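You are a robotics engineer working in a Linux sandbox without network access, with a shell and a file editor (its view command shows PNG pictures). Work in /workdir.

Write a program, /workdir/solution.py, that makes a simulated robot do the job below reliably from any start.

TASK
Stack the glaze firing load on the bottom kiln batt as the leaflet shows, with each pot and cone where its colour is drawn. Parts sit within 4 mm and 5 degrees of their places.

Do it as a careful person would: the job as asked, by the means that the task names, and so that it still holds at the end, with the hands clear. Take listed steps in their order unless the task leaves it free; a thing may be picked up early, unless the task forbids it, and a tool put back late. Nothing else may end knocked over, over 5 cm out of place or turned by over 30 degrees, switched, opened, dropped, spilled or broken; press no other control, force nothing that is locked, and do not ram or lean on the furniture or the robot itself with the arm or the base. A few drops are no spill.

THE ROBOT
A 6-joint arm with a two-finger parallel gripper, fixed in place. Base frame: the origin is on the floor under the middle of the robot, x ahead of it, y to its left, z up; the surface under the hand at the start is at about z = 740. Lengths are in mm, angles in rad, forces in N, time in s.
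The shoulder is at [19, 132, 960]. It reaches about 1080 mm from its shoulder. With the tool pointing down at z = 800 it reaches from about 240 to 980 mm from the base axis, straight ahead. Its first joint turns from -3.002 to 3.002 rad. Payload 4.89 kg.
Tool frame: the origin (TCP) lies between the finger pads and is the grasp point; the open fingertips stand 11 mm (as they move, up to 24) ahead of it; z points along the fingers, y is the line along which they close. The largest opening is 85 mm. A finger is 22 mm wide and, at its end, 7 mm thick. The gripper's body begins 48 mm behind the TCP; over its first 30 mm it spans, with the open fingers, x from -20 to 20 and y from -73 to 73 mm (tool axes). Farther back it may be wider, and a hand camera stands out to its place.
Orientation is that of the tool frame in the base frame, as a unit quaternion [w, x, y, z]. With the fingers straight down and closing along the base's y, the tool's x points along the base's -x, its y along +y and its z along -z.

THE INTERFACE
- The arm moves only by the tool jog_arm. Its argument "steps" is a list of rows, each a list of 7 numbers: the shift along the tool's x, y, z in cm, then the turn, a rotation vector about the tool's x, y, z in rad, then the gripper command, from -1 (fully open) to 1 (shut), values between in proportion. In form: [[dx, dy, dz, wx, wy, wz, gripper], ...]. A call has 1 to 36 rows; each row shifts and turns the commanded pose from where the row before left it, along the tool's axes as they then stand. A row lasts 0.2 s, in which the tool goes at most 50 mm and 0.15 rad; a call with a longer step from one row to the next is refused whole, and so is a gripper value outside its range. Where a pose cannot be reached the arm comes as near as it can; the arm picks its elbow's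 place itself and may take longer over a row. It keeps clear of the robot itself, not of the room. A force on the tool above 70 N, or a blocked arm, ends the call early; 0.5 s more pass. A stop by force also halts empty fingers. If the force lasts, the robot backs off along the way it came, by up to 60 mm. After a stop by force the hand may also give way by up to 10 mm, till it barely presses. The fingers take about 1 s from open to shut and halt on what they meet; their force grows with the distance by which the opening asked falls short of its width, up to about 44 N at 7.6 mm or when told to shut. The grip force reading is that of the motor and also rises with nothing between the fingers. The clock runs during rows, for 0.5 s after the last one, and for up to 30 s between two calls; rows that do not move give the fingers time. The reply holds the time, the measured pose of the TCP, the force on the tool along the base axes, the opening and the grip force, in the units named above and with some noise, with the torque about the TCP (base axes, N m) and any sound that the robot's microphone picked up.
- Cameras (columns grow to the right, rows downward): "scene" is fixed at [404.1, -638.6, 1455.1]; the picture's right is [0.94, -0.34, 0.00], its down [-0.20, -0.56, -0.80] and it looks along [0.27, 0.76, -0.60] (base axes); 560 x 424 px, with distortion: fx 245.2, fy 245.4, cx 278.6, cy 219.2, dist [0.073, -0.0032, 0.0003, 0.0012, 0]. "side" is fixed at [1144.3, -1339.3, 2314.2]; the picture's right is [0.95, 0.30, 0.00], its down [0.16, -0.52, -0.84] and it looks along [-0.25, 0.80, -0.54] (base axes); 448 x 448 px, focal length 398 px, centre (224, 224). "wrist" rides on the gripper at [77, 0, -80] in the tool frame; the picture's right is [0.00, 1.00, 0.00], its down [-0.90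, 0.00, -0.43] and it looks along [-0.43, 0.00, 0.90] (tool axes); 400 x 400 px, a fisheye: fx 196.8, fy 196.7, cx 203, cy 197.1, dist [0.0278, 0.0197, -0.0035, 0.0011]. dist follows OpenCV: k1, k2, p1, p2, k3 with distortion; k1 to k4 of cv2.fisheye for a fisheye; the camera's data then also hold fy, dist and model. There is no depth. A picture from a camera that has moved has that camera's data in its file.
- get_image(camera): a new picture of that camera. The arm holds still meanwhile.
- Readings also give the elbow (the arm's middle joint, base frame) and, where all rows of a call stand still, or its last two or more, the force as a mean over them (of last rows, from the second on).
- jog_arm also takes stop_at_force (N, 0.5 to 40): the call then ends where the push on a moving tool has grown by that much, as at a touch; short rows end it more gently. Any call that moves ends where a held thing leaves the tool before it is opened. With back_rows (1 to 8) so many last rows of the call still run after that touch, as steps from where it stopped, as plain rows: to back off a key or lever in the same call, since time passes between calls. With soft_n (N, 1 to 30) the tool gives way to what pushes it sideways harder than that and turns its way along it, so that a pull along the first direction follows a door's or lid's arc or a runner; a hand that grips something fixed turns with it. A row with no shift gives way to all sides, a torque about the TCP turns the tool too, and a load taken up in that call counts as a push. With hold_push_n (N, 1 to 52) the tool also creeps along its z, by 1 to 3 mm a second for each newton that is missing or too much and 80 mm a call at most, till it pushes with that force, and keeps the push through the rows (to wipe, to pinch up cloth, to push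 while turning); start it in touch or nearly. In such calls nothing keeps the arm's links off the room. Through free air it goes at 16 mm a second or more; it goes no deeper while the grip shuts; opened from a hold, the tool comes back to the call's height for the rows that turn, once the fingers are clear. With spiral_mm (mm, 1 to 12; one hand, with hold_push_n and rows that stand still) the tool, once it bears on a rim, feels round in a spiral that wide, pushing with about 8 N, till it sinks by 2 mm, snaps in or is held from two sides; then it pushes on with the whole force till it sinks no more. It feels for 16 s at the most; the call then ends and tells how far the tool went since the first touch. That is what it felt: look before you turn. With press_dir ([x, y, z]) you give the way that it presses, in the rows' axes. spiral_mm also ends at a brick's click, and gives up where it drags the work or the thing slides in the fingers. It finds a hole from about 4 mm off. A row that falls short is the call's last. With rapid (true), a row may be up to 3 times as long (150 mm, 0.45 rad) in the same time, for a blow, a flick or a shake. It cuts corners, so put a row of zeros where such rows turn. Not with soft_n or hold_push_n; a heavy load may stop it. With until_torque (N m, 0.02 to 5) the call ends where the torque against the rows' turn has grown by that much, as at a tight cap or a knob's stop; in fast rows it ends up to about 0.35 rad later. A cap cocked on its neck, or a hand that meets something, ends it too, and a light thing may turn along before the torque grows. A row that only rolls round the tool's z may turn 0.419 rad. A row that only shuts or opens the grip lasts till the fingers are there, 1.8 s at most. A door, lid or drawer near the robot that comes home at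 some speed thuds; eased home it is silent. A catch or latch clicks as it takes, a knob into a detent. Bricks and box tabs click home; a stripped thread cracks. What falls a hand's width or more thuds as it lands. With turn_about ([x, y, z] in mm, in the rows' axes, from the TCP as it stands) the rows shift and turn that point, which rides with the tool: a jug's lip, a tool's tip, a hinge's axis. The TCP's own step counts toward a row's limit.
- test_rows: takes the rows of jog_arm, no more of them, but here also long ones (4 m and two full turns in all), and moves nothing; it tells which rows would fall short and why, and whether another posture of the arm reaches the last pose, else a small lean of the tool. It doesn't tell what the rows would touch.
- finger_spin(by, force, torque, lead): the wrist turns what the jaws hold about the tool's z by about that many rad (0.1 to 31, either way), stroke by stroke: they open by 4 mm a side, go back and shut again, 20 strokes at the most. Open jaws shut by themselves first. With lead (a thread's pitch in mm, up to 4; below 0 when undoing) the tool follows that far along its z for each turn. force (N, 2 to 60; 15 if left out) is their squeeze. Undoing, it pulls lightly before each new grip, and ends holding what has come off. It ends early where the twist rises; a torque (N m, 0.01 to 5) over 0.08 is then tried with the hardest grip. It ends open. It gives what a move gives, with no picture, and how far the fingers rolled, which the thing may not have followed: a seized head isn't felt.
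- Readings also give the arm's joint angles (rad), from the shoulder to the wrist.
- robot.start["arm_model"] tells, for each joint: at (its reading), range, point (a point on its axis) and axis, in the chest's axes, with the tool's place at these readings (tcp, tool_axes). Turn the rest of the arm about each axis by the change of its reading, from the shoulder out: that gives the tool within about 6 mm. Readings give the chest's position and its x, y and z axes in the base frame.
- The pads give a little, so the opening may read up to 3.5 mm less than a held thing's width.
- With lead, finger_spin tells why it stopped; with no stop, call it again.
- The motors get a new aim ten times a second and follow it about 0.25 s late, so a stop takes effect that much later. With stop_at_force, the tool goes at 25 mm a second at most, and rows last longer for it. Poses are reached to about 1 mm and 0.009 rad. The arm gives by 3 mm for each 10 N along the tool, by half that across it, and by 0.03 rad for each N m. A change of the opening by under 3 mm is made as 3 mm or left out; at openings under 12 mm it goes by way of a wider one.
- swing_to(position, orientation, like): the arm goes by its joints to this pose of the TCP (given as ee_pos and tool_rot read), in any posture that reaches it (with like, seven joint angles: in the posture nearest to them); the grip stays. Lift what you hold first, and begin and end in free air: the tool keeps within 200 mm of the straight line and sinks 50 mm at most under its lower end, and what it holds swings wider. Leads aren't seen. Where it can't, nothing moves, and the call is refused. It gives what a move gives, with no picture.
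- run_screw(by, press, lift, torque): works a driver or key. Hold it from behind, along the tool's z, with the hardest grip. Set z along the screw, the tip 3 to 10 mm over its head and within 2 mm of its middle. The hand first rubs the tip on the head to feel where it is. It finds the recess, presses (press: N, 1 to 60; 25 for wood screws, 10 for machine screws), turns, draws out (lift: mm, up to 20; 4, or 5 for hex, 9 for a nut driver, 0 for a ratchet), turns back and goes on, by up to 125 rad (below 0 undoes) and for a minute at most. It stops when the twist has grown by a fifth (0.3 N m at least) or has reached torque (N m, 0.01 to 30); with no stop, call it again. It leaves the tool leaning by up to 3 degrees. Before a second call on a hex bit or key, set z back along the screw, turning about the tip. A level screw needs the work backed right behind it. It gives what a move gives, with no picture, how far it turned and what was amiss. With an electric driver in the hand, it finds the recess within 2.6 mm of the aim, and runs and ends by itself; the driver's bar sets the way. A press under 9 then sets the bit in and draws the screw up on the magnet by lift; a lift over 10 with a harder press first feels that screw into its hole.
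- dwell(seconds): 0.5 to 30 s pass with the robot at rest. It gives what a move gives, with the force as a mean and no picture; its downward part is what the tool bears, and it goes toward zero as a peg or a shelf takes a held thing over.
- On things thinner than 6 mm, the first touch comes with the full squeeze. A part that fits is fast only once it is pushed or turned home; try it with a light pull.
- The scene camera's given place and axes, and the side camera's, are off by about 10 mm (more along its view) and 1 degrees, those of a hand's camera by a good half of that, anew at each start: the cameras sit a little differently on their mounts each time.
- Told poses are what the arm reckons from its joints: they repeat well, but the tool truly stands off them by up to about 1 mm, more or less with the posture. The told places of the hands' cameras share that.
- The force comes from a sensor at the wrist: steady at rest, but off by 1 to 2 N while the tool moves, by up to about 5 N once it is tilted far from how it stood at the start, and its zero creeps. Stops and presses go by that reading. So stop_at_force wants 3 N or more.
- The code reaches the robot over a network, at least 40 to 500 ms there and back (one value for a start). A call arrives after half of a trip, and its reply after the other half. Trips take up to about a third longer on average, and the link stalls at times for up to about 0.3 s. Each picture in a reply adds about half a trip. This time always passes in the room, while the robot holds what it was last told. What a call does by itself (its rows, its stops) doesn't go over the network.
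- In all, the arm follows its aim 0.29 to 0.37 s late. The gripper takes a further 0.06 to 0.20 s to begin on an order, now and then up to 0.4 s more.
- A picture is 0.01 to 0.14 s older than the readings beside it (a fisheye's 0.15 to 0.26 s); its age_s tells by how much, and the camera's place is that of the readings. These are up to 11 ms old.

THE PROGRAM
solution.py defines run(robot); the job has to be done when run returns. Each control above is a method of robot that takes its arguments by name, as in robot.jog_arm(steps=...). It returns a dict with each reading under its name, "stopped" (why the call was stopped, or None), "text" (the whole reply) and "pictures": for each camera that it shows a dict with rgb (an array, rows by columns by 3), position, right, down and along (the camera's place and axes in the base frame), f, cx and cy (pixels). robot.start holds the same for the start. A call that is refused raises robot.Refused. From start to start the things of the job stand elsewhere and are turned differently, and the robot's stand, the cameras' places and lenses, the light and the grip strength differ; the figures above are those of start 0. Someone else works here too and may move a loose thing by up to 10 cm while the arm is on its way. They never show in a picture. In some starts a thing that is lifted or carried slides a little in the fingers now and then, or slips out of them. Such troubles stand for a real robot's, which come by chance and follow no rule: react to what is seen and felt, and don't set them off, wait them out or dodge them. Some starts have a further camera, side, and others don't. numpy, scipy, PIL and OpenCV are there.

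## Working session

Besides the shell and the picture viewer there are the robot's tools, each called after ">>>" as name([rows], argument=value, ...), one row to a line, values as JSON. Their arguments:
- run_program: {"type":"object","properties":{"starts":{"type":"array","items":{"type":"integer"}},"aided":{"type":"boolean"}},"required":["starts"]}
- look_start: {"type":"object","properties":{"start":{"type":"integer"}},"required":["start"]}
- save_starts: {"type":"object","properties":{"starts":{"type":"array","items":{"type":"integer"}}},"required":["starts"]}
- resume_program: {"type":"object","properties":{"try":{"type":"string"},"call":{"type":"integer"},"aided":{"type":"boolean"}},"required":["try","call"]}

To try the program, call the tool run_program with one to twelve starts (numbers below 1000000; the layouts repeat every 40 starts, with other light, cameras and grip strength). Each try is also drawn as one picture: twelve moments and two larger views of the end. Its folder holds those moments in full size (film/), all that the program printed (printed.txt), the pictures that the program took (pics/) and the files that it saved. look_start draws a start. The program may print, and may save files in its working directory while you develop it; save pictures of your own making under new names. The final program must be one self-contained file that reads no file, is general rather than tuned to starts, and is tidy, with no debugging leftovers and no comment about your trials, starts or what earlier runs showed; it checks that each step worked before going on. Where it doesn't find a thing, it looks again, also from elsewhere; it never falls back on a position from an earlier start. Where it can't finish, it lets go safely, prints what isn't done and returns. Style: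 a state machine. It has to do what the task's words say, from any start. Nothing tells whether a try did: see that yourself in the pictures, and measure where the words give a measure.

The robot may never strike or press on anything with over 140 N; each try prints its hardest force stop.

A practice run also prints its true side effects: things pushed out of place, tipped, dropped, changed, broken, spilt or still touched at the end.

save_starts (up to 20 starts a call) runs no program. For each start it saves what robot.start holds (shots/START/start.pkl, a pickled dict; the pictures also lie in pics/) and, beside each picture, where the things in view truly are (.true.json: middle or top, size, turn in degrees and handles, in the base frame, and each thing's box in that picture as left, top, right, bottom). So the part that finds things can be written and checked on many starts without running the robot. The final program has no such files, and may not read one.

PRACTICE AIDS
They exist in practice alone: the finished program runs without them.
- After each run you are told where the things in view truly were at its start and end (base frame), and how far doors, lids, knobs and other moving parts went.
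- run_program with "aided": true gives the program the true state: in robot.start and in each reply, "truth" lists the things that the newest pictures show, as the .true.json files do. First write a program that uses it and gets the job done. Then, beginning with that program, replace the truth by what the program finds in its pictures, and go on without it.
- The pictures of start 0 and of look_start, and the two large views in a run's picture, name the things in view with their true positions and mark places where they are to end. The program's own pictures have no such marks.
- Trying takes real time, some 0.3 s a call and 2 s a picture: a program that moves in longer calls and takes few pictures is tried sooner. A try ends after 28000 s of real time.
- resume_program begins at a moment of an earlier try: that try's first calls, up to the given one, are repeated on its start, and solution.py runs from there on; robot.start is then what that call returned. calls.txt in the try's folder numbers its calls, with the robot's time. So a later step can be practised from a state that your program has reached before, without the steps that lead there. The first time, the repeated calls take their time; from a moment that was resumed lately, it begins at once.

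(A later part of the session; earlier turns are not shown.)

```bash
cd /workdir && cat src/g_search.py
```

```text
from f_fit import *
# ---------------------------------------------------------------- searching for parts

LOOSE = np.array([15, 15, 5, 0.15, 0.15, 0.4])
PLATE = np.array([30, 30, 2, 1e-4, 1e-4, 0.5])
FIRM, SLID = np.array([1.2, 0.5, 0.15, 0.01, 0.01, 0.02]), np.array([2.5, 0.5, 2.5, 0.02, 0.1, 0.03])
SWINGS = np.radians([0, 8, -8, 17, -17, 28, -28])
SLIDES = [(0, down) for down in range(-4, 25, 4)] + [(ahead, down) for ahead in (-12, -6, 6, 12) for down in (0, 7)]
SHELF_REST_Z = BOARD_Z + 20.0
FOUND, SURE = 0.26, 0.45
TILE = 72.0


class Part(Body):
    """A body of a known kind and colour."""

    def __init__(self, kind, colour, pose, give=LOOSE):
        super().__init__(kind.shape, pose, give, colour)
        self.kind, self.held, self.views = kind, False, []

    @property
    def sunk(self):
        """A standing cone's foot is out of sight in its hole."""
        return 12.0 if self.kind is CONES and self.pose.tilt < 0.5 and not self.held else -np.inf

    @property
    def score(self):
        return self.support * self.match

    @property
    def rank(self):
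        """The score, with a lead for parts that stand as they should."""
        return self.score * (1.0 if self.pose.tilt < 0.7 else 0.7)

    def copy(self, pose=None, give=None):
        twin = copy.copy(self)
        twin.pose, twin.give = pose or self.pose, self.give if give is None else give
        return twin


def unhidden(view, colour, known):
    """1 where the picture can tell about this colour: not on the hand, the leaflet or things of that colour."""
    screens = [body for body in known if body.colour == colour or body.shape is LEAFLET]
    key = tuple(body.pose for body in screens)
    if view.maps.get("screens") != key:
        view.maps["screens"], view.maps["unhidden"] = key, view.clear * (1 - view.covered(screens))
    return view.maps["unhidden"]


class Volume:
    """A grid of points over a level frame, which tells where all views agree on a colour."""

    def __init__(self, views, frame, size, step, heights):
        self.views, self.frame, self.step, self.heights = views, frame, step, np.asarray(heights, float)
        self.xs, self.ys = (np.arange(-half, half + 1, step) for half in np.array(size) / 2)
        x, y = np.meshgrid(self.xs, self.ys)
        plan = frame.to_world(np.dstack([x, y, np.full(x.shape, -frame.p[2])]))
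        self.pixels = [np.vstack([view.pixels(plan + z * UP).round().astype(np.int16) for z in heights]) for view in views]
        self.weights = [(400 / np.linalg.norm(plan + np.mean(heights) * UP - view.place.p, axis=2)).astype(np.float32) ** 2
                        for view in views]

    def agreement(self, colour, known=()):
        votes, voters, layout = 0.0, 0.25, (len(self.heights), len(self.ys), len(self.xs))
        for view, pixels, weight in zip(self.views, self.pixels, self.weights):
            say = weight * sample(unhidden(view, colour, known), pixels).reshape(layout)
            votes, voters = votes + say * view.likeness(colour, pixels).reshape(layout), voters + say
        return votes / voters

    def tiles(self, colour, known):
        """The middles of the square tiles in which some of the colour shows."""
        patches = cv2.blur(self.agreement(colour, known).max(0), (4, 4)) > 0.6
        rows, columns = np.nonzero(patches)
        cells = np.unique(np.column_stack([self.xs[columns], self.ys[rows]]) // TILE, axis=0)
        return [self.frame @ flat_pose(*(cell + 0.5) * TILE, 0) for cell in cells]

    def lookup(self, agreement, points):
        """The agreement at points of the room."""
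        x, y, _ = np.moveaxis(self.frame.to_local(points), -1, 0)
        level = np.interp(points[..., 2], self.heights, np.arange(len(self.heights)))
        return ndimage.map_coordinates(agreement, [level, (y - self.ys[0]) / self.step, (x - self.xs[0]) / self.step],
                                       order=1)

    def response(self, agreement, shape, pose):
        """For each place, how much better the colour is agreed on inside the shape than around it."""
        half = int(shape.radius / self.step) + 3
        x, y = np.meshgrid(*[self.step * np.arange(-half, half + 1)] * 2)
        heights = pose.to_world(shape.corners)[:, 2]
        inside = around = count = 0.0
        for level, z in zip(agreement, self.heights):
            if heights.min() < z < heights.max():
                gap = shape.gap(pose.to_local(np.dstack([x, y, np.full(x.shape, z)])))
                core = (gap < 0).astype(np.float32)
                rim = cv2.dilate(core, np.ones((7, 7))) - cv2.dilate(core, np.ones((3, 3)))
                if core.any():
                    kernel = core - rim * core.sum() / rim.sum()
                    inside, count = inside + cv2.filter2D(level, -1, kernel, borderType=cv2.BORDER_CONSTANT), count + core.sum()
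        return inside / count if count else np.zeros_like(agreement[0])

    def guesses(self, kind, colour, known, floors, count):
        """Likely poses for parts of a kind, as (strength, pose), the likeliest first."""
        agreement, found = self.agreement(colour, known), []
        for rest in kind.rests:
            poses = [rest.pose(yaw, floor) for floor in floors for yaw in rest.headings]
            responses = np.array([self.response(agreement, kind.shape, pose) for pose in poses])
            best = responses.max(0)
            for _ in range(count):
                row, column = np.unravel_index(best.argmax(), best.shape)
                if best[row, column] < 0.15:
                    break
                spot = self.frame @ flat_pose(self.xs[column], self.ys[row], -self.frame.p[2])
                pose = poses[responses[:, row, column].argmax()]
                found.append((float(best[row, column]), [spot @ flat_pose(0, 0, 0, turn) @ pose for turn in rest.turns]))
                cv2.circle(best, (int(column), int(row)), int(max(22.0, 0.6 * kind.shape.radius) / self.step), 0, -1)
        return sorted(found, key=lambda guess: -guess[0])


def nearest_views(views, point, count, known=()):
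    """The views that show the point from closest by."""
    screens = [body for body in known if body.shape is LEAFLET]
    showing = [view for view in views if view.shows(view.pixels(point))[0]
               and not any(screen.hides(point[None], view.place.p)[0] for screen in screens)]
    return sorted(showing, key=lambda view: np.linalg.norm(view.place.p - point))[:count]


def colour_inside(body, views, others=()):
    """How much the visible points of a body look like its colour. A white flank takes the colour of its floor."""
    points, inside = body.shape.roof(body.pose.R[2]) if body.colour == "white" else body.shape.inner, []
    points = body.pose.to_world(points[points[:, 2] > body.sunk])
    for view in views:
        pixels = view.pixels(points)
        keep = view.shows(pixels)
        for other in in_the_way(others, body, view.place.p):
            keep &= ~other.hides(points, view.place.p)
        inside.extend(view.likeness(body.colour, pixels[None])[0][keep])
    return inside


def colour_match(body, views, others=()):
    """How much of the body has its colour, less how much of its surroundings has."""
    inside, outside = colour_inside(body, views, others), []
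    for view in views:
        _, pixels, normals, kinds = visible_contour(body, view, in_the_way(others, body, view.place.p))
        around = (pixels + 3.5 * normals)[None, kinds == OUTLINE]
        if around.size:
            usable = sample(unhidden(view, body.colour, others), around) > 0
            outside.extend(view.likeness(body.colour, around)[usable])
    return float(np.mean(inside) - sum(outside) / (len(outside) + 20)) if len(inside) > 10 else 0.0


def refine(part, views, others=(), rough_give=None, rough=(7, 5, 3), axes=np.eye(3)):
    """A copy of the part, fitted by its edges and rated. With a rough give it is first fitted by its colour."""
    fitted = part.copy(give=rough_give)
    if rough_give is not None:
        fit([fitted], views, rough, by_colour=True, others=others, axes=axes)
    fitted.give = part.give
    fit([fitted], views, (3.5, 2.5, 1.5, 1.5), others=others, axes=axes)
    fitted.match = colour_match(fitted, views, others)
    return fitted


def settle(part, views, others=()):
    """The best of several fits that begin a few millimetres round the part's pose; near ones are preferred."""
    tries = [refine(part, views, others), refine(part, views, others, part.give, (5, 3))]
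    tries += [refine(part.copy(part.pose.shifted(shift)), views, others) for shift in ring(3.0, 0, count=5)]
    return max(tries, key=lambda one: one.support * np.exp(-(np.linalg.norm(one.centre - part.centre) / 12) ** 2))


def polish(part, views, others=()):
    """The best of several fits for a part that may also be tilted."""
    tries = [refine(part, views, others, give) for give in (None, LEVEL, LOOSE)]
    start = max(tries[:2], key=lambda one: one.score)
    for lean in 0.25 * np.array([(1, 0, 0), (-1, 0, 0), (0, 1, 0), (0, -1, 0)]):
        tries.append(refine(part.copy(start.pose.turned(lean, start.centre)), views, others))
    return max(tries, key=lambda one: one.score)


def find_in_hand(part, view, holds, others):
    """The held part as the view shows it: in one of the holds that it had, unless it has plainly slid or swung."""
    tool = view.tool
    pads, across = tool.to_world((0, 0, fingertip(view.opening) - 9)), tool.R[:, 1]

    def fitted(pose, give, reaches):
        one = part.copy(pose, give)
        fit([one], [view], reaches, others=others, axes=tool.R)
        return one

    def coloured(one):
        return np.mean(colour_inside(one, [view], others) or 0.0)

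    def gain(one):
        """How many more edge points it explains, less a toll for the slide and the swing."""
        slide = (one.pose.to_world(firm.pose.to_local(pads)) - pads) / [4, 4, 12]
        toll = 4 + 0.05 * one.seen + slide @ slide + (apart(one.pose, firm.pose)[1] / 0.25) ** 2
        return one.support * one.seen - firm.support * max(firm.seen, one.seen) - toll if one.support > 0.35 else -1

    last = part.copy(tool @ holds[-1], FIRM)
    shown, unscreened = (len(visible_contour(last, view, screens)[0]) for screens in (others, ()))
    if shown < 0.7 * unscreened:
        return last
    fits = [(fitted(tool @ hold, FIRM, reaches), (tool @ hold).to_world(part.shape.middle))
            for hold in holds for reaches in ((3, 2, 1.5, 1.5), (1.5, 1.5), (0.8,))]
    firm = max(fits, key=lambda pair: pair[0].support - 0.03 * np.linalg.norm(pair[0].centre - pair[1]) ** 2)[0]
    tries = [fitted(last.pose.turned(swing * across, pads).shifted(ahead * np.cross(across, UP) - down * UP),
                    SLID, (5, 3, 2, 1.5, 1.5)) for swing in SWINGS for ahead, down in SLIDES]
    slid = [one for one in tries if gain(one) > 0 and coloured(one) > coloured(firm) - 0.15]
    return max(slid, key=gain, default=firm)


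def rides_on(body, base):
    """Whether a body stands in a hollow of another."""
    shape, seats = HOLLOWS.get(base.shape, (None, None))
    return (body.shape is shape and body.pose.tilt < 0.3
            and np.linalg.norm(base.pose.to_world(seats) - body.pose.p, axis=1).min() < 7)


def overlap(a, b):
    """Whether two bodies claim much of the same space."""
    if np.linalg.norm(a.centre - b.centre) > a.shape.radius + b.shape.radius or rides_on(a, b) or rides_on(b, a):
        return False
    return max((one.gap(other.pose.to_world(other.shape.inner)) < 0).mean() for one, other in ((a, b), (b, a))) > 0.15


def outline_guesses(views, tiles, kind, known, count):
    """Likely poses by edges alone, for a part that doesn't stand out in colour. The tiles lie on their floors."""
    steps = np.arange(1.5 - TILE / 2, TILE / 2, 3.0)
    shifts = np.array([(x, y, 0) for x in steps for y in steps])
    grains, found = {}, []
    for view in views:
        explained = view.covered([body for body in known if body.shape not in (BATT, SHELF)], 3)
        for plate in (body for body in known if body.shape in (BATT, SHELF)):
            for column, row in visible_contour(plate, view)[1]:
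                cv2.circle(explained, (round(column), round(row)), 3, 1, -1)
        grains[view] = view.grain * (view.clear * (1 - explained))[..., None]
    for tile in tiles:
        near = nearest_views(views, tile.p + 20 * UP, 4, known)
        for rest in kind.rests:
            for yaw in rest.headings:
                body, scores = Body(kind.shape, tile @ rest.pose(yaw)), np.zeros(len(shifts))
                for view in near:
                    points, _, normals, _ = (a[::3] for a in visible_contour(body, view))
                    if len(points):
                        pixels = view.pixels(body.pose.to_world(points) + (shifts @ tile.R.T)[:, None])
                        x, y = normals.T
                        scores += (sample(grains[view], pixels) * np.c_[x * x - y * y, 2 * x * y]).sum(2).mean(1)
                spot = tile @ Pose(p=shifts[scores.argmax()])
                found.append((scores.max() / (len(near) + 1), [spot @ rest.pose(yaw + turn) for turn in rest.turns]))
    chosen = []
    for strength, poses in sorted(found, key=lambda guess: -guess[0])[:40]:
        if all(np.linalg.norm(poses[0].p - other[0].p) > 14 for _, other in chosen):
            chosen.append((strength, poses))
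    return chosen[:count]


def fit_guesses(guesses, kind, colour, views, known):
    """A fitted and rated part for each guess that is worth it."""
    parts = []
    for strength, poses in guesses:
        if strength > 0.4 * guesses[0][0]:
            tries = [Part(kind, colour, pose) for pose in poses]
            near = nearest_views(views, tries[0].centre, 5, known)
            best = max((refine(one, near, known, give) for one in tries for give in (LEVEL, None)), key=lambda one: one.score)
            if best.score > 0.2 and not any(overlap(best, other) and best.rank < 0.5 * other.rank for other in parts):
                best = max(best, polish(best, near, known), key=lambda one: one.score)
            best.views = near
            parts.append(best)
    return parts


def find_plates(views, camera):
    """The batt and the shelf, or None. They also calibrate the camera."""
    volume = Volume(views, flat_pose(500, 100, 0), (1200, 2000), 8, [TABLE_Z + 6, SHELF_REST_Z + 4])
    pairs = [(strength + other_strength, batt[0], shelf[0])
             for strength, batt in volume.guesses(BATTS, "white", [], [TABLE_Z], 3)
             for other_strength, shelf in volume.guesses(SHELVES, "white", [], [SHELF_REST_Z], 3)
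             if np.linalg.norm(batt[0].p - shelf[0].p) > 140]
    for _, batt, shelf in sorted(pairs, key=lambda pair: -pair[0]):
        plates = [Part(BATTS, "white", batt, LEVEL), Part(SHELVES, "white", shelf, PLATE)]
        fit(plates, views, (10, 8, 6), by_colour=True, camera=camera)
        fit(plates, views, (5, 4, 3, 2), camera=camera)
        for shifts in (ring(10.0, 0, count=6), []):
            for plate in plates:
                reseat(plate, views, shifts)
            fit(plates, views, (4, 3, 2, 1.5, 1.5), camera=camera)
        if min(plate.support for plate in plates) > 0.38:
            return plates
        camera.correct(np.zeros(6))
    return None


def reseat(plate, views, shifts=()):
    """Put a plate where it fits best: either way round, and from its own or a shifted start."""
    tries = [plate.copy(plate.pose.shifted(shift) @ flat_pose(0, 0, 0, turn)) for shift in [0.0, *shifts] for turn in BOTH_WAYS]
    for one in tries:
        fit([one], views, (4, 3, 2, 1.5) if len(shifts) else (2, 1.5))
    plate.pose = max(tries, key=lambda one: one.support).pose


def colour_cast(plates, views):
    """How the light tints what is white."""
    colours = [np.zeros((0, 3))]
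    for plate in plates:
        for view in nearest_views(views, plate.centre, 5):
            pixels = view.pixels(plate.pose.to_world(plate.shape.roof(UP)))
            colours.append(sample(view.smooth, pixels[None])[0][view.shows(pixels)])
    colours = np.vstack(colours)
    colours = colours[colours.max(1) < 250]
    return np.median(tints(colours), 1) - PLATE_TINT if len(colours) > 60 else np.zeros(2)


def find_leaflet(views, plates):
    """The leaflet that faces the batt, or None."""
    batt = plates[0].pose
    volume = Volume(views, flat_pose(*batt.p[:2], 0), (1400, 1400), 10, np.arange(745, 1040, 20))
    agreement = volume.agreement("white", plates)
    across, up = np.linspace(-195, 195, 5), np.linspace(15, 290, 5)
    page = [(x, y, 0) for x in across for y in up]
    beside = ([(x, y, 0) for x in (-226, 226) for y in up] + [(x, 320, 0) for x in across]
              + [(x, -8, 14) for x in np.repeat(across, 2)])
    weights = np.repeat([1 / len(page), -1 / len(beside)], [len(page), len(beside)])
    slope = Pose(rot((LEAFLET_SLOPE, 0, 0)), (0, 0, TABLE_Z + 3.5))
    offsets = np.array([(x, y, 0) for x in range(-360, 361, 15) for y in range(75, 480, 15)], float)
    guesses = []
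    for yaw in np.radians(np.arange(0, 360, 5)):
        facing = flat_pose(*batt.p[:2], 0, yaw)
        scores = volume.lookup(agreement, facing.to_world(offsets[:, None] + slope.to_world(page + beside))) @ weights
        guesses.append((scores.max(), facing @ slope.shifted(offsets[scores.argmax()])))
    leaflets = [Body(LEAFLET, pose, LEVEL, "white") for _, pose in sorted(guesses, key=lambda guess: -guess[0])[:3]]
    for leaflet in leaflets:
        fit([leaflet], views, (14, 10, 7, 5, 3), by_colour=True)
        fit([leaflet], views, (4, 3, 2, 1.5))
    best = max(leaflets, key=lambda leaflet: leaflet.support)
    return best if best.support > 0.25 else None


def find_boards(views, frame, size, known):
    """The wooden boards that the parts are laid out on."""
    boards = []
    for _, (pose,) in Volume(views, frame, size, 6, [BOARD_Z - 1]).guesses(BOARDS, "board", [], [TABLE_Z], 3):
        board = Body(BOARD, pose, LEVEL, "board")
        fit([board], views, (12, 8, 5), by_colour=True, others=known)
        fit([board], views, (4, 3, 2), others=known)
        if board.support > 0.3 and not any(overlap(board, other) for other in boards):
            boards.append(board)
    return boards


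# ---------------------------------------------------------------- reading the leaflet

POT_COLOURS = ["blue", "yellow", "teal", "pink", "green"]

# Where the page shows the pots on the setters (step 3), and the pots and cones of the finished load.
DRAWN_LOWER_POTS = [(34.5, 238.5), (47.2, 223.0), (73.0, 233.0)]
DRAWN_UPPER_POTS = [(-120.5, 78.5), (-75.5, 70.5)]
DRAWN_CONES = [(-117.5, 61.0), (-104.8, 59.5), (-93.1, 58.5)]


def drawn_colours(view, leaflet, spots, half_width):
    """The colour that a view shows at each spot of the page."""
    patch = np.array([(x, y, 0) for x in np.linspace(-half_width, half_width, 5) for y in np.linspace(-3, 3, 7)])
    pixels = view.pixels(leaflet.pose.to_world(np.array([(*spot, 0) for spot in spots])[:, None] + patch))
    if not sample(view.clear, pixels).all():
        return None
    return np.median(sample(view.rgb, pixels), axis=1)


def name_pots(colours, cast):
    """The names of the five pots' colours, or None if they aren't plain."""
    drawn = np.column_stack(tints(colours)) - cast - NEUTRAL
    known = np.array([COLOURS[name][:2] for name in POT_COLOURS]) - NEUTRAL
    agreement = unit(drawn) @ unit(known).T
    best = agreement.argmax(1)
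    plain = len(set(best)) == 5 and agreement.max(1).min() > 0.8 and np.linalg.norm(drawn, axis=1).min() > 0.12
    return [POT_COLOURS[index] for index in best] if plain else None


def name_cones(colours):
    """The names of the three cones' colours, or None if they aren't plain."""
    redness, brightness = tints(colours)[0], colours.mean(1)
    *others, red = np.argsort(redness)
    grey, white = sorted(others, key=lambda index: brightness[index])
    if redness[red] - redness[others].max() < 0.15 or brightness[white] < 1.25 * brightness[grey]:
        return None
    return [{red: "red", white: "white", grey: "grey"}[index] for index in range(3)]
```

```bash
cd /workdir && cat src/h_plan.py src/i_arm.py
```

```text
from g_search import *
# ---------------------------------------------------------------- keeping clear


@lru_cache(maxsize=None)
def hand_shape(opening):
    return Shape(hand_pieces(opening), spacing=5.0)


def arm_balls(q):
    """Centres and radii of balls that fill the arm, the gripper's body and the camera."""
    elbow, end, side, wrist, tool = arm_points(q)
    z, link = tool.R[:, 2], unit(wrist - end - WRIST_SIDE * side)
    shoulder, upper_arm = ARM_FOOT + UPPER_ARM_SIDE * side, elbow - ARM_FOOT
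    rods = [(shoulder, shoulder + 0.75 * upper_arm, (73, 73), 16),
            (shoulder + 0.75 * upper_arm, shoulder + upper_arm, (73, 80), 8),
            (elbow + 15 * side, elbow + 170 * side, (68, 68), 7),
            (elbow + FOREARM_SIDE * side, end + FOREARM_SIDE * side, (68, 48), 18),
            (end - 10 * side, end + WRIST_SIDE * side, (48, 48), 7),
            (end + WRIST_SIDE * side - 20 * link, wrist + 20 * link, (48, 48), 7),
            (wrist - 20 * z, tool.p - 110 * z, (48, 44), 8),
            (tool.to_world((80, 0, -92)), tool.to_world((45, 0, -130)), (29, 29), 3)]
    return (np.vstack([np.linspace(a, b, count) for a, b, _, count in rods]),
            np.concatenate([np.linspace(*radii, count) for _, _, radii, count in rods]))


class Room:
    """The things to keep clear of. With slack, the hand and the arm may come that much closer to them."""

    def __init__(self, bodies, slack=0.0):
        skins = [body.pose.to_world(body.shape.skin) for body in bodies]
        self.leaflets = [body for body in bodies if body.shape is LEAFLET]
        self.slabs = [body for body in bodies if body.shape.radius > 70 and body.shape is not LEAFLET]
        self.small = np.vstack([np.zeros((0, 3))] + [skin for skin, body in zip(skins, bodies) if body.shape.radius <= 70])
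        self.tree, self.slack = cKDTree(np.vstack([np.zeros((1, 3))] + skins)), slack

    def arm_gap(self, q):
        centres, radii = arm_balls(q)
        distances = self.tree.query(centres, distance_upper_bound=125)[0]
        return float((np.minimum(distances, centres[:, 2] - TABLE_Z) - radii).min())

    def gaps(self, body):
        """A body's distance from small things, from the leaflet and from slabs or the table."""
        near = self.small[np.abs(self.small - body.centre).max(1) < body.shape.radius + 15]
        skin = body.pose.to_world(body.shape.skin)
        low = skin[skin[:, 2] < max([TABLE_Z] + [slab.top for slab in self.slabs]) + 25]
        return (body.gap(near).min(initial=40.0),
                min([40.0] + [leaflet.gap(skin).min() for leaflet in self.leaflets]),
                min([skin[:, 2].min() - TABLE_Z] + [slab.gap(low).min(initial=40.0) for slab in self.slabs]))

    def tightness(self, tool, opening):
        """A cost for having the hand there: infinite if that is out of reach or touches something."""
        q = joints_for(tool, 0.03 * self.slack)
        arm = -np.inf if q is None else self.arm_gap(q) + self.slack
        if arm < 3:
            return np.inf
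        small, leaflet, slab = np.add(self.gaps(Body(hand_shape(round(opening)), tool)), self.slack)
        if small < 2 or leaflet < 5 or slab < 1:
            return np.inf
        return (2.0 * np.exp(-(small - 2) / 4) + 2.0 * np.exp(-(min(arm, leaflet) - 3) / 7) + 0.3 * np.exp(-slab)
                + 2.0 * np.exp(-(q[2] - JOINT_LOW[2]) / 0.15) + 0.5 * np.exp(-(JOINT_HIGH[5] - abs(q[5])) / 0.1))

    def column(self, tool, opening):
        """The cost of coming straight down to a pose."""
        cost = 0.0
        for rise in (0, 18, 45, 80):
            cost = max(cost, self.tightness(tool.shifted(rise * UP), opening))
            if cost == np.inf:
                break
        return cost


# ---------------------------------------------------------------- choosing a grip

EVERY_WAY = np.radians(np.arange(0, 360, 15))
LEANS = np.radians([0, 8, 16, 24, 32, 40, 50, 60, 75, 90, 105, 120, 135, 150, 180])
LET_GO = 12.0

# A way to set the pads on a part, at a height and a place along the hand's heading. That spot lies at a depth
# from the fingertips or, without a depth, as high as their lowest corner and by toe towards that corner.
Way = namedtuple("Way", "cost height depth place toe", defaults=(None, 0.0, 7.0))

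# For each kind: the headings of the hand, its greatest lean, the width, and the ways.
GRIPS = {
    SETTERS: (EVERY_WAY, 0.9, 51.0, [Way(0.0, 2.0), Way(0.8, 4.5), Way(0.5, 2.0, toe=0.0), Way(1.5, 2.0, toe=-7.0)]),
    POTS: (EVERY_WAY, np.pi, 46.0, [Way(0.0, 39, 12), Way(0.5, 39, 6)]),
    PROPS: (EVERY_WAY, np.pi, 26.0, [Way(0.0, 48, 14), Way(0.3, 48, 5), Way(0.6, 57, 8), Way(0.8, 34, 5)]),
    SHELVES: (np.radians([90, 270]), 0.3, 31.5, [Way(0.0, -5.0, toe=0.0), Way(1.0, 1.5, toe=0.0)]),
    HOLDERS: (BOTH_WAYS, 0.9, 28.0, [Way(0.0, 2.0), Way(1.0, 6.0)]
              + [Way(abs(place - 6) / 20, 2.0, place=place) for place in (-42, -32, -18, 18, 32, 42)]),
    CONES: (np.radians([0, 60, 120, 180, 240, 300]), 0.9, 13.5, [Way(0.0, 15.0, toe=4.0), Way(1.0, 19.0)]),
}


class Grip:
    """A way to hold a part: hold is the part's pose in the tool frame.

    A rough grip only serves to put a part where it can be taken properly. For more reach the fingers may come
    askew and turn the part about the upright as they shut.
    """

    def __init__(self, kind, yaw, lean, way, skew=0.0, rough=False):
        self.width, self.rough, self.slant = GRIPS[kind][2], rough, bool(skew)
        self.opening = (self.width + 22 * abs(np.sin(skew))) / np.cos(skew) + LET_GO + 2
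        self.cost = way.cost + 1.2 * min(abs(lean), 1.0) ** 1.5 + 2 * abs(skew) + 2 * rough
        self.sort = (way, lean) if kind.period == ROUND else (way, lean, yaw)
        R, tip = tool_rotation(yaw, lean), fingertip(self.width)
        spot = way.place * heading(yaw) + way.height * UP
        if kind is CONES:
            spot += 2.25 * np.cos(3 * yaw) * heading(yaw - np.pi / 2)
        if way.depth is None:
            pad = R @ (way.toe * np.clip(lean / 0.45, -1, 1), 0, tip - 4)
            pad[2] = min((R @ (x, 0, tip))[2] for x in (-11, 11))
        else:
            pad = R @ (0, 0, tip - way.depth)
        self.hold, self.approach = Pose(R, spot - pad).inv(), Pose(R, spot - pad).turned((0, 0, skew), spot)


@lru_cache(maxsize=None)
def grips_for(kind):
    yaws, most_lean, _, ways = GRIPS[kind]
    leans = [sign * lean for lean in LEANS if lean <= most_lean for sign in ((1, -1) if 0 < lean < np.pi else (1,))]
    return [Grip(kind, *choice) for choice in product(yaws, leans, ways)]


@lru_cache(maxsize=None)
def rough_grips_for(kind):
    """For a far holder, and for a lying cone, which the pads' corners take just above the floor."""
    if kind is CONES:
        return [Grip(kind, yaw, lean, Way(0.0, 21 - 22 * np.sin(lean), place=3.3 - 4 * np.sin(lean), toe=-11.0), rough=True)
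                for yaw in np.radians([90, 210, 330]) for lean in np.radians([35, 45, 55, 70, 90])]
    ways = [Way(abs(place) / 25, 2.0, place=place) for place in (-42, -30, -15, 0, 15, 30, 42)]
    skews = np.radians([0, 15, -15, 28, -28, 38, -38, 47, -47])
    choices = product(BOTH_WAYS, np.radians([24, -24, 34, -34, 44, -44]), ways, skews)
    return [Grip(kind, *choice, rough=True) for choice in choices] if kind is HOLDERS else []


def equivalents(kind, pose):
    """The poses in which a part of this kind would look the same."""
    turns = EVERY_WAY if kind.period == ROUND else np.arange(0, 2 * np.pi - 0.1, kind.period)
    return [pose @ flat_pose(0, 0, 0, turn) for turn in turns]


def levelled(part):
    """The part's pose; a round one is spun till its y axis lies level."""
    if part.kind.period != ROUND or part.pose.tilt < 0.05:
        return part.pose
    up = part.pose.R[2]
    return part.pose @ flat_pose(0, 0, 0, np.arctan2(up[1], up[0]))


def handy(tool):
    """Whether the fingers point downward and close about level."""
    return tool.R[2, 2] < -0.4 and abs(tool.R[2, 1]) < 0.42


def best_setting(kind, goal, grip, room, hold=None, roll=0.0):
    """The cheapest tool pose that puts a part in this grip at the goal, as (cost, tool)."""
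    best, opening = (np.inf, None), grip.opening if grip.rough else grip.width + LET_GO
    tools = [pose @ (hold or grip.hold).inv() for pose in equivalents(kind, goal)]
    joints = [joints_for(tool, 0.03 * room.slack) if handy(tool) else None for tool in tools]
    options = [(0.15 * abs(q[5] - roll), tool) for q, tool in zip(joints, tools) if q is not None]
    for cost, tool in sorted(options, key=cost_of):
        if cost + 0.1 < best[0]:
            best = min(best, (cost + room.column(tool, opening), tool), key=cost_of)
    return best


def can_shut(part, grip, tool, room):
    """Whether the fingers, which reach farther as they shut, and the part that they turn keep clear of the room."""
    return (all(room.tightness(tool, opening) < np.inf for opening in (grip.width, (grip.width + grip.opening) / 2))
            and not (grip.rough and min(room.gaps(Body(part.shape, (tool @ grip.hold).shifted(3 * UP)))) < 1))


def plan_move(part, goals, grips, others, shunned=()):
    """The cheapest grip that takes the part and sets it at one of the goals, which are given with their costs.

    Returns (cost, grip, tool at the part, goal).
    """
    here, pose = Room(others if part.kind is SHELVES else [*others, part]), levelled(part)
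    there, shutting = Room([other for other in others if not rides_on(other, part)]), Room(others, 1.0)
    options, settings, best = [], {}, (np.inf, None, None, None)
    for grip in grips:
        tool = pose @ grip.approach
        if handy(tool) and joints_for(tool) is not None:
            options.append((grip.cost + 3 * abs(tool.R[2, 1]) + 1.5 * shunned.count(grip), grip, tool))
    for cost, grip, tool in sorted(options, key=cost_of):
        if cost + 0.8 * min(map(cost_of, settings.values()), default=0.0) + 0.15 > best[0]:
            break
        if cost + settings.get(grip.sort, [0.0])[0] < best[0]:
            cost += here.column(tool, grip.opening)
            if cost < best[0] and can_shut(part, grip, tool, shutting):
                if grip.sort not in settings:
                    settings[grip.sort] = min([(extra + best_setting(part.kind, goal, grip, there)[0], goal)
                                               for extra, goal in goals], key=cost_of, default=(np.inf, None))
                best = min(best, (cost + settings[grip.sort][0], grip, tool, settings[grip.sort][1]), key=cost_of)
    return best


# The shut fingertips in a holder's end hole; spot is where their lowest edge lies in the holder's frame.
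Hook = namedtuple("Hook", "spot opening hold", defaults=(1.0, None))


def trailed(pose, x, shift):
    """Where a holder gets to when it is drawn by the point x on its axis: it trails like a cart."""
    for _ in range(10):
        hook, axle = pose.to_world((x, 0, 0)) + shift / 10, pose.to_world((-0.7 * x, 0, 0))
        pose = flat_pose(*hook, np.arctan2(*(np.sign(x) * (hook - axle))[1::-1])) @ flat_pose(-x, 0, 0)
    return pose


def plan_drag(part, others):
    """The cheapest way to draw a far holder nearer. Returns (cost, hook, tool at the part, goal)."""
    room, best = Room(others), (np.inf, None, None, None)

    def clear(pose):
        small, _, slab = room.gaps(Body(HOLDER, pose.shifted(3 * UP)))
        return small > 14 and slab > 1

    for (x, _), (depth, short) in product(CONE_SPOTS[::2], ((5.0, 0.0), (3.0, 3.3), (2.0, 4.5))):
        hole = part.pose.to_world((x, 0, HOLDER_THICK - depth))
        out = np.arctan2(*(hole - ARM_FOOT)[1::-1])
        spot, draws = hole - short * heading(out), [-length * heading(out) for length in (10, 15, 20, 25, 30, 40)]
        for draw in takewhile(lambda one: clear(trailed(part.pose, x, one)), draws):
            for turn, lean, back in product(np.arange(-0.5, 0.6, 0.125), np.arange(0.45, 0.95, 0.1), BOTH_WAYS):
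                R = tool_rotation(out + turn + back, lean, out + turn)
                edge = min((R @ (side, 0, fingertip(0)) for side in (-11, 11)), key=lambda corner: corner[2])
                cost, tool = abs(turn) + abs(lean - 0.6) + short / 2 + 4 - np.linalg.norm(draw) / 10, Pose(R, spot - edge)
                if cost < best[0]:
                    cost += max(room.column(tool, 0), room.column(tool.shifted(draw), 0))
                    best = min(best, (cost, Hook(part.pose.to_local(spot)), tool, trailed(part.pose, x, draw)), key=cost_of)
    return best


# ---------------------------------------------------------------- routes and places to look from

CRUISING_Z = BOARD_Z + 80.0


def straight(a, b):
    distance, angle = apart(a, b)
    count = int(max(distance / 20, angle / 0.08)) + 1
    return [between(a, b, (index + 1) / count) for index in range(count)]


def swing(a, b):
    """The poses on the way from a to b when all joints turn evenly."""
    first, last = joints_for(a, 0.12), joints_for(b, 0.12)
    count = int(max(apart(a, b)[0] / 18, np.abs(last - first).max() / 0.08)) + 1
    return [arm_points(q)[4] for q in np.linspace(first, last, count + 1)[1:-1]] + [b]


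def raised(tool, height):
    """The pose lifted to a height, and drawn in if that is needed to reach it."""
    inward = unit((ARM_FOOT - tool.p) * LEVEL_PART)
    for back in range(0, 260, 20):
        pose = tool.shifted(max(0.0, height - tool.p[2]) * UP + back * inward)
        if joints_for(pose, 0.12) is not None:
            return pose
    return None


def find_route(start, goal, room, opening, load=None):
    """A clear way, as low as may be: straight up, round by the joints and straight down. None if there is none."""

    def gaps(tool):
        q = joints_for(tool, 0.12)
        if q is None:
            return np.full(4, -np.inf)
        around = room.gaps(Body(hand_shape(round(opening)), tool))
        if load:
            around = np.minimum(around, room.gaps(Body(load[0], tool @ load[1])))
        return np.array([room.arm_gap(q), *around])

    needed = np.minimum([8, 15, 15, 15], np.minimum(gaps(start), gaps(goal)) - 1.5)
    hanging = max(tool.p[2] - Body(load[0], tool @ load[1]).bottom for tool in (start, goal)) if load else 24.0
    for lift in (0, 30, 60, 100, 160, 240, 330):
        height = max(min(start.p[2], goal.p[2]), CRUISING_Z + hanging) + lift
        up, over = raised(start, height), raised(goal, height)
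        if up is not None and over is not None:
            path = straight(start, up) + swing(up, over) + straight(over, goal)
            if all(np.all(gaps(pose) >= needed) for pose in path):
                return path
    return None


def find_vantage(arm, point, distance, bodies, seen_from=(), facing=None):
    """A pose that shows a point, from another side than the given eyes did. None if there is none."""
    room, mount, out = Room(bodies), arm.camera.mount, np.arctan2(*(point - ARM_FOOT)[1::-1])
    screens = [body for body in bodies if body.gap(point) > 8]
    options = []
    for yaw in EVERY_WAY:
        for lean, towards in ((0, 0), (0.3, out), (0.55, out), (0.35, yaw)):
            R = tool_rotation(yaw, lean, towards)
            for back, farther in ((0, 0), (0, 70), (70, 0), (140, 0), (0, 160)):
                eye = point - R @ mount.R[:, 2] * (distance + farther) - back * heading(out)
                tool = Pose(R, eye - R @ mount.p)
                q = joints_for(tool) if min(eye[2], tool.p[2]) > 865 else None
                if q is not None:
                    cost = 0.6 * lean + (back + farther) / 90 + np.abs(q - arm.joints) @ [0.5, 0.3, 0.3, 0.2, 0.3, 0.2]
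                    cost += sum(2.5 * np.exp(-(angle_between(eye - point, old - point) / 0.5) ** 2) for old in seen_from)
                    cost += 0 if facing is None else 4 * angle_between(eye - point, facing) ** 2
                    options.append((cost, tool, eye))
    best = (np.inf, None)
    for cost, tool, eye in sorted(options, key=cost_of):
        if cost > best[0]:
            break
        if not Body(hand_shape(85), tool).hides(point[None], eye, 12)[0]:
            cost += 2 * room.tightness(tool, 85) + 3 * any(body.hides(point[None], eye)[0] for body in screens)
            best = min(best, (cost, tool), key=cost_of)
    return best[1]
from h_plan import *
# ---------------------------------------------------------------- driving the robot


class Trouble(Exception):
    """A move or a check did not work out."""


class Arm:
    """The robot's controls, in terms of tool poses and openings."""

    def __init__(self, robot):
        self.robot, self.opening = robot, 85.0
        self.read(robot.start)
        self.camera = Camera(robot.start["pictures"]["wrist"], self.tool)

    def read(self, reply):
        self.tool = Pose(rotation_of(reply["tool_rot"]), reply["ee_pos"])
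        self.joints = np.delete(reply["joint angles"], 2)
        self.width, self.stopped = float(reply["width"]), reply.get("stopped")
        self.force, self.grip_force = np.array(reply["ft_force"], float), float(reply["finger_force"])  #dev

    def jog(self, poses, still=0, **options):
        """Go through the poses, one a row. Returns why the arm stopped early, or None."""
        poses, command = [*poses, *[poses[-1]] * still], float(np.clip(1 - 2 * self.opening / 85, -1, 1))
        for first in range(0, len(poses), 36):
            chunk = [self.tool, *poses[first:first + 36]]
            rows = [[*(a.to_local(b.p) / 10).tolist(), *rotvec(a.R.T @ b.R).tolist(), command]
                    for a, b in zip(chunk, chunk[1:])]
            try:
                self.read(self.robot.jog_arm(steps=rows, **options))
            except self.robot.Refused as refusal:
                raise Trouble(f"a move was refused ({refusal})") from refusal
            if self.stopped:
                break
        return self.stopped

    def follow(self, path, pace=1.0, still=3):
        """Run along a path, speeding up and slowing down gently."""
        path = [self.tool, *path]
        rows = np.cumsum([0] + [max(np.divide(apart(a, b), (43 * pace, 0.135 * pace))) + 1e-6
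                                for a, b in zip(path, path[1:])])
        count = int(rows[-1]) + 3
        speeds = np.minimum(np.minimum(np.arange(count) + 1, count - np.arange(count)), 3)
        places = np.interp(np.cumsum(speeds) / speeds.sum() * rows[-1], rows, np.arange(len(path)))
        poses = [between(path[int(place)], path[min(int(place) + 1, len(path) - 1)], place % 1) for place in places]
        if self.jog(poses, still):
            raise Trouble(self.stopped)
        if apart(self.tool, path[-1])[0] > 6:
            raise Trouble("the arm fell short of a pose")

    def line(self, goal, pace=0.6, still=3):
        self.follow(straight(self.tool, goal), pace, still)

    def feel(self, waypoints, force, slow=0.0):
        """Go through waypoints, the last stretch slowly, till the tool meets something. Returns whether it did."""
        poses, end = [], waypoints[-1]
        for a, b in zip([self.tool, *waypoints], waypoints):
            count = int(max(np.divide(apart(a, b), (1.2, 0.01)))) + 1
            poses += [between(a, b, (index + 1) / count) for index in range(count)]
        return bool(self.jog([pose for index, pose in enumerate(poses)
                              if index % 4 == 3 or apart(pose, end)[0] <= slow + 1e-6], stop_at_force=force))

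    def set_opening(self, opening):
        if opening != self.opening:
            self.opening = opening
            self.jog([self.tool], 1)

    def look(self):
        picture = self.robot.get_image(camera="wrist")["pictures"]["wrist"]
        self.camera.note(picture, self.tool)
        return View(picture, self.camera, self.width)
```

```bash
cd /workdir && cat src/j_bench.py
```

```text
from i_arm import *
# ---------------------------------------------------------------- what is known of the bench

KIT = ([(BATTS, "white", 1), (SHELVES, "white", 1)] + [(POTS, colour, 1) for colour in POT_COLOURS]
       + [(HOLDERS, "terracotta", 1), (SETTERS, "white", 3), (PROPS, "white", 3)]
       + [(CONES, colour, 1) for colour in ("red", "white", "grey")])
SHELF_STEP, DONE = 5, 9
STANDING = np.array([8, 8, 0.02, 1e-4, 1e-4, 0.2])
STEADY = np.array([1.0, 1.0, 0.02, 1e-4, 1e-4, 0.006])
NEARLY = np.array([8, 8, 0.5, 0.02, 0.02, 0.2])
CLOSE_SHIFT, MOST_SHIFT, MOST_TURN = 2.0, 3.3, np.radians(4.0)


class Place:
    """Where a part of the load belongs, on the base that bears it; it sinks so far into or over that."""

    def __init__(self, step, kind, colour, base, spot, height, sinks=0.0):
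        self.step, self.kind, self.colour, self.base = step, kind, colour, base
        self.offset, self.sinks = flat_pose(*spot, height), sinks
        self.part, self.seat, self.tries = None, None, 0

    def __str__(self):
        return f"step {self.step}: {self.colour} {self.kind.name} at {self.offset.p[:2].tolist()} on the {self.base.name}"

    @property
    def tolerance(self):
        """How far off its part may be seen; the more often it was set, the more is put down to the seeing."""
        return min(CLOSE_SHIFT + 0.4 * self.tries, MOST_SHIFT)

    def takes(self, part):
        return part.kind is self.kind and part.colour == self.colour

    def rests_on(self, other):
        return self.base is other.kind or (self.kind is POTS and other.kind is SETTERS and self.base is BATTS
                                           and np.allclose(self.offset.p[:2], other.offset.p[:2]))


def places_for(pots, cones):
    """The leaflet's steps, given the colours that it shows."""
    return ([Place(2, SETTERS, "white", BATTS, spot, BATT_THICK) for spot in SETTER_SPOTS]
            + [Place(3, POTS, colour, BATTS, spot, BATT_THICK + SETTER_FLOOR, 6) for colour, spot in zip(pots, SETTER_SPOTS)]
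            + [Place(4, PROPS, "white", BATTS, spot, BATT_THICK, 9) for spot in STUD_SPOTS]
            + [Place(SHELF_STEP, SHELVES, "white", BATTS, (0, 0), BATT_THICK + PROP_HEIGHT, 7.5)]
            + [Place(6, POTS, colour, SHELVES, spot, SHELF_THICK) for colour, spot in zip(pots[3:], SHELF_POT_SPOTS)]
            + [Place(7, HOLDERS, "terracotta", SHELVES, HOLDER_SPOT, SHELF_THICK)]
            + [Place(8, CONES, colour, HOLDERS, spot, HOLDER_FLOOR, 12) for colour, spot in zip(cones, CONE_SPOTS)])


def stood_at(kind, pose, goal):
    """The pose at the goal that a part of this kind gets to with the least turning."""
    upright = Pose(rot(unit(np.cross(pose.R[:, 2], goal.R[:, 2])) * angle_between(pose.R[:, 2], goal.R[:, 2])) @ pose.R)
    turn = (goal.inv() @ upright).yaw
    return goal @ flat_pose(0, 0, 0, turn if kind.period == ROUND else turn - wrap(turn, kind.period))


def sits_at(part, goal, tolerance):
    """Whether a part and its hollows are at their goal. Its hole and the pads set a cone better than it is seen."""
    proper, spots = stood_at(part.kind, part.pose, goal), [(0, 0, 0), *HOLLOWS.get(part.shape, (None, []))[1]]
    shift = np.linalg.norm(part.pose.to_world(spots) - proper.to_world(spots), axis=1).max()
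    return max(shift / tolerance, apart(part.pose, proper)[1] / MOST_TURN) < (2.25 if part.kind is CONES else 1)


def stands_near(part, goal):
    """Whether a part can be slid to its goal."""
    shift, turn = apart(part.pose, stood_at(part.kind, part.pose, goal))
    return part.give is STANDING and abs(part.pose.p[2] - goal.p[2]) < 2 and shift < 15 and turn < 0.3


def standing_give(part):
    return STANDING if part.give is STANDING else NEARLY


class Bench:
    """The things found so far, and the places of the load."""

    def __init__(self, plates, leaflet):
        self.parts, self.leaflet, self.boards, self.fixtures, self.places = list(plates), leaflet, [], [], []
        self.area, self.empty_spots = flat_pose(*leaflet.pose.p[:2], 0, leaflet.pose.yaw), []

    # ---- what is where

    def only(self, kind):
        return next(part for part in self.parts if part.kind is kind)

    def plates(self):
        return [part for part in self.parts if part.kind in (BATTS, SHELVES)]

    def things(self, but=None):
        """What may stand in the way of a look."""
        return [body for body in [self.leaflet, *self.parts] if body is not but]

    def obstacles(self, but=None):
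        return self.things(but) + self.boards + self.fixtures

    def place_of(self, part):
        return next((place for place in self.places if place.part is part), None)

    def loose(self):
        return [part for part in self.parts if part.kind is not BATTS and not part.held and not self.place_of(part)]

    def open_places(self):
        """The empty places of the first step that isn't done."""
        empty = [place for place in self.places if not place.part]
        return [place for place in empty if place.step == empty[0].step]

    def lacking(self):
        counts = [(kind, colour, count - sum(part.kind is kind and part.colour == colour for part in self.parts))
                  for kind, colour, count in KIT]
        return [entry for entry in counts if entry[2] > 0]

    def goal(self, place):
        """Where a place lies. The shelf goes by where the props stand; its load makes up half of the shelf's error."""
        base = self.only(place.base)
        props = [other.seat.p - other.offset.p for other in self.places if other.kind is PROPS and other.part]
        if place.kind is SHELVES and props:
            return base.pose @ place.offset.shifted(np.mean(props, axis=0) * LEVEL_PART)
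        below = self.place_of(base) if place.base is SHELVES else None
        if below:
            error = (below.offset @ place.offset).p - (below.seat @ place.offset).p
            return base.pose @ place.offset.shifted(error / 2 * LEVEL_PART)
        return base.pose @ place.offset

    def floors(self, point, margin):
        """The heights that a loose part within a margin of a point may stand at."""
        plates = [plate for plate in self.plates() if plate.beside(point) < margin]
        covered = any(slab.beside(point) < -margin for slab in plates + self.boards)
        boarded = len(self.boards) < 2 or any(board.beside(point) < margin for board in self.boards)
        return [TABLE_Z] * (not covered) + [BOARD_Z] * boarded + [plate.top for plate in plates]

    def blockers(self, part, goal):
        """The loose parts that lie on a part or take up the room at its goal."""
        others = [(other, other.pose.to_world(other.shape.skin)) for other in self.loose()
                  if other is not part and not (rides_on(other, part) and stands_near(part, goal))]
        column = [Body(part.shape, goal.shifted(rise * UP)) for rise in (30, 0, -25, -50)]
        return [other for other, skin in others
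                if (other.bottom > part.bottom + 2 and part.gap(skin).min() < 1.5)
                or any(body.gap(skin).min() < 2 for body in column)]

    # ---- keeping the record

    def fill(self, place, part):
        goal = self.goal(place)
        part.pose = part.pose @ flat_pose(0, 0, 0, goal.yaw - stood_at(part.kind, part.pose, goal).yaw)
        place.part, place.seat = part, self.only(place.base).pose.inv() @ part.pose

    def vacate(self, place):
        """The place's part, and all that it bears, count as loose again."""
        place.part = None
        for other in self.places:
            if other.part and other.rests_on(place):
                self.vacate(other)

    def shift(self, part, pose):
        """Note a part's new pose; what it bears goes along."""
        for other in self.loose():
            if rides_on(other, part):
                other.pose = pose @ part.pose.inv() @ other.pose
        part.pose = pose
        for place in self.places:
            if place.part and place.base is part.kind:
                self.shift(place.part, pose @ place.seat)

    def forget(self, part):
        """The part's whereabouts are no longer known."""
        for place in self.places:
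            if place.part is part or (place.part and place.base is part.kind):
                self.vacate(place)
        self.parts.remove(part)

    def add_rack(self):
        """The rack shows by the row of cones that it holds."""
        feet = np.array([part.pose.p for part in self.loose() if part.kind is CONES and part.pose.tilt < 0.2])
        if len(feet) == 3:
            _, spreads, directions = np.linalg.svd(feet[:, :2] - feet[:, :2].mean(0))
            if spreads[1] < 5:
                self.fixtures.append(Body(RACK, flat_pose(*feet.mean(0)[:2], BOARD_Z, np.arctan2(*directions[0, ::-1]))))

    # ---- bringing the record up to date with new views

    def track(self, base, views):
        """Fit a part that bears others anew. Returns whether it is still about where it was."""
        seen = settle(base.copy(give=STANDING if base.kind is HOLDERS else STEADY), views, self.things(base))
        note("track", base.kind.name, base.pose.inv() @ seen.pose, seen.support, seen.seen)  #dev
        if seen.seen > 40 and seen.support > 0.33:
            self.shift(base, seen.pose)
        return seen.seen <= 40 or seen.support > 0.33

    def review(self, views):
        """Fit the batt and its load anew; a part that is off its place counts as loose. Returns whether all showed."""
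        plain, shelved = True, any(place.part for place in self.places if place.kind is SHELVES)
        if not self.track(self.only(BATTS), views):
            self.forget(self.only(BATTS))
            return False
        for place in self.places:
            if place.part and not (shelved and place.step < SHELF_STEP):
                part, goal = place.part, self.goal(place)
                seen = settle(part.copy(give=STANDING), views, self.things(part))
                note("review", place, goal.inv() @ seen.pose, seen.support, seen.seen)  #dev
                if seen.seen > 60 and seen.support > 0.28 and sits_at(seen, goal, place.tolerance + 0.3):
                    self.shift(part, seen.pose)
                    self.fill(place, part)
                elif seen.seen > 60:
                    self.shift(part, seen.pose if seen.support > SURE else part.pose)
                    self.vacate(place)
                    plain &= seen.support > SURE
        return plain

    def recheck(self, views, point, radius):
        """Fit the loose parts round a point anew. Those that don't show plainly are forgotten and returned."""
        doubtful = []
        for part in self.loose():
            near = nearest_views(views, part.centre, 4, self.things())
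            if near and np.linalg.norm((part.centre - point)[:2]) < radius:
                seen = polish(part.copy(give=LOOSE), near, self.things(part))
                note("recheck", part.colour, part.kind.name, seen.pose, seen.score, seen.seen)  #dev
                if seen.seen > 50:
                    self.forget(part)
                    seen.views = near
                    if seen.score > SURE and self.best_of([seen], 1):
                        self.add(seen)
                    else:
                        doubtful.append(seen)
        return doubtful

    def add(self, part):
        """Note a part that was found; it is put exactly on its floor, should that fit."""
        options, views, part.views = [part], part.views, []
        for rest, floor in product(part.kind.rests, self.floors(part.centre, 15) + self.seats(part)):
            pose = rest.like(part.pose, floor)
            if abs(pose.tilt - part.pose.tilt) < 0.25 and abs(pose.p[2] - part.pose.p[2]) < 7:
                options.append(refine(part.copy(pose, STANDING), views, self.things()))
        self.parts.append(max(options, key=lambda one: one.score * (0.85 if one is part else 1)))
        note("found", part.colour, part.kind.name, self.parts[-1].pose, self.parts[-1].score, self.parts[-1].give is STANDING)  #dev

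    def seats(self, part):
        """The heights of the seats for this sort of part that lie close to it."""
        bases = {other.kind for other in self.parts}
        goals = [self.goal(place).p for place in self.places if place.kind is part.kind and place.base in bases]
        on_battens = [SHELF_REST_Z] * (part.kind is SHELVES)
        return [goal[2] for goal in goals if np.linalg.norm((goal - part.pose.p)[:2]) < 5] + on_battens

    def best_of(self, candidates, count):
        """The surest candidates that rest on something and have their space to themselves.

        Those near a spot where the fingers shut on nothing have to be all the surer.
        """
        chosen = []
        for part in sorted(candidates, key=lambda one: -one.rank):
            doubt = 1.5 ** sum(np.linalg.norm(part.centre - spot) < 100 for spot in self.empty_spots)
            if part.score > FOUND * doubt and part.bottom > TABLE_Z - 6 and not any(
                    overlap(part, other) for other in self.things() + chosen):
                if part.bottom < BOARD_Z + 6 or min(Room(self.obstacles()).gaps(part)) < 6:
                    chosen.append(part)
        return chosen[:count]

    def search(self, volume, kind, colour, count, doubtful):
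        """Up to count parts of a kind and colour: by their colour and, for small white ones, by their outline."""
        known, floors = self.things(), self.floors(volume.frame.p, volume.xs[-1]) + [SHELF_REST_Z] * (kind is SHELVES)
        candidates = fit_guesses(volume.guesses(kind, colour, known, floors, count + 2), kind, colour, volume.views, known)
        candidates += [part for part in doubtful if part.kind is kind and part.colour == colour]
        sure = sum(part.score > SURE for part in self.best_of(candidates, count))
        if sure < count and colour == "white" and kind not in (BATTS, SHELVES):
            tiles = [Pose(tile.R, [*tile.p[:2], floor])
                     for tile in volume.tiles(colour, [body for body in known if body not in self.plates()])
                     for floor in self.floors(tile.p, TILE / 2)]
            guesses = outline_guesses(volume.views, tiles, kind, known, count + 4)
            candidates += fit_guesses(guesses, kind, colour, volume.views, known)
            note("outline", kind.name, len(tiles), *[(round(s, 2), p[0]) for s, p in guesses[:4]])  #dev
        note("candidates", colour, kind.name, *[(p.pose, p.support, p.match) for p in candidates if p.score > 0.18])  #dev
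        return self.best_of(candidates, count)

    def scan(self, views, frame, size):
        """Check the loose parts on a stretch of the bench, and search it for those that are lacking."""
        doubtful = self.recheck(views, frame.p, max(size) / 2)
        heights = np.arange(TABLE_Z + 5.5, max(self.floors(frame.p, max(size) / 2)) + 63, 9)
        volume = Volume(views, frame, size, 4, heights)
        for kind, colour, count in self.lacking():
            cones, found = [part for part in self.loose() if part.kind is CONES], []
            if kind is CONES and cones and max(size) > 600:
                around = Volume(views, flat_pose(*cones[0].centre[:2], 0), (280, 280), 4, heights)
                found = self.search(around, kind, colour, count, doubtful)
            for part in found or self.search(volume, kind, colour, count, doubtful):
                self.add(part)

    # ---- room to put a part aside

    def free_spots(self, part):
        """Level spots on the boards or beside them with room for a part and the hand, the best first."""
        room, spots = Room(self.things(part) + self.fixtures), []
        for point in self.area.to_world([(x, y, 0) for x in range(-480, 481, 20) for y in range(-380, -59, 20)]):
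            edge = min((board.beside(point) for board in self.boards), default=np.inf)
            point[2] = BOARD_Z if edge < 0 else TABLE_Z
            clearance, reach = room.tree.query(point + 15 * UP)[0], np.linalg.norm((point - ARM_FOOT)[:2])
            under_plate = any(plate.beside(point) < 0 for plate in self.plates())
            if part.shape.radius < min(abs(edge), clearance - 12) and edge < 100 and 550 < reach < 880 and not under_plate:
                spots.append((abs(reach - 720) / 5 - min(clearance, 110.0) + 30 * (edge > 0), point))
        chosen = []
        for _, point in sorted(spots, key=cost_of):
            if all(np.linalg.norm(point - other) > 70 for other in chosen):
                chosen.append(point)
        return chosen[:3]

    def resting_poses(self, part):
        """Ways to put a part aside: upright, or else on its side with its top towards the robot."""
        upright, lying = [], []
        for point in self.free_spots(part):
            out = np.arctan2(*(point - ARM_FOOT)[1::-1])
            upright += [flat_pose(*point, out + turn) for turn in np.arange(0, part.kind.period + 0.01, 0.53)]
            if part.kind in (POTS, PROPS, CONES, HOLDERS) and part.pose.tilt > 0.7:
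                rest = part.kind.rests[1]
                for turn in (0.0, 0.9, -0.9):
                    lying.append(rest.pose(out + np.pi + turn - np.arctan2(rest.R[1, 2], rest.R[0, 2])).shifted(point))
        return upright + lying
```

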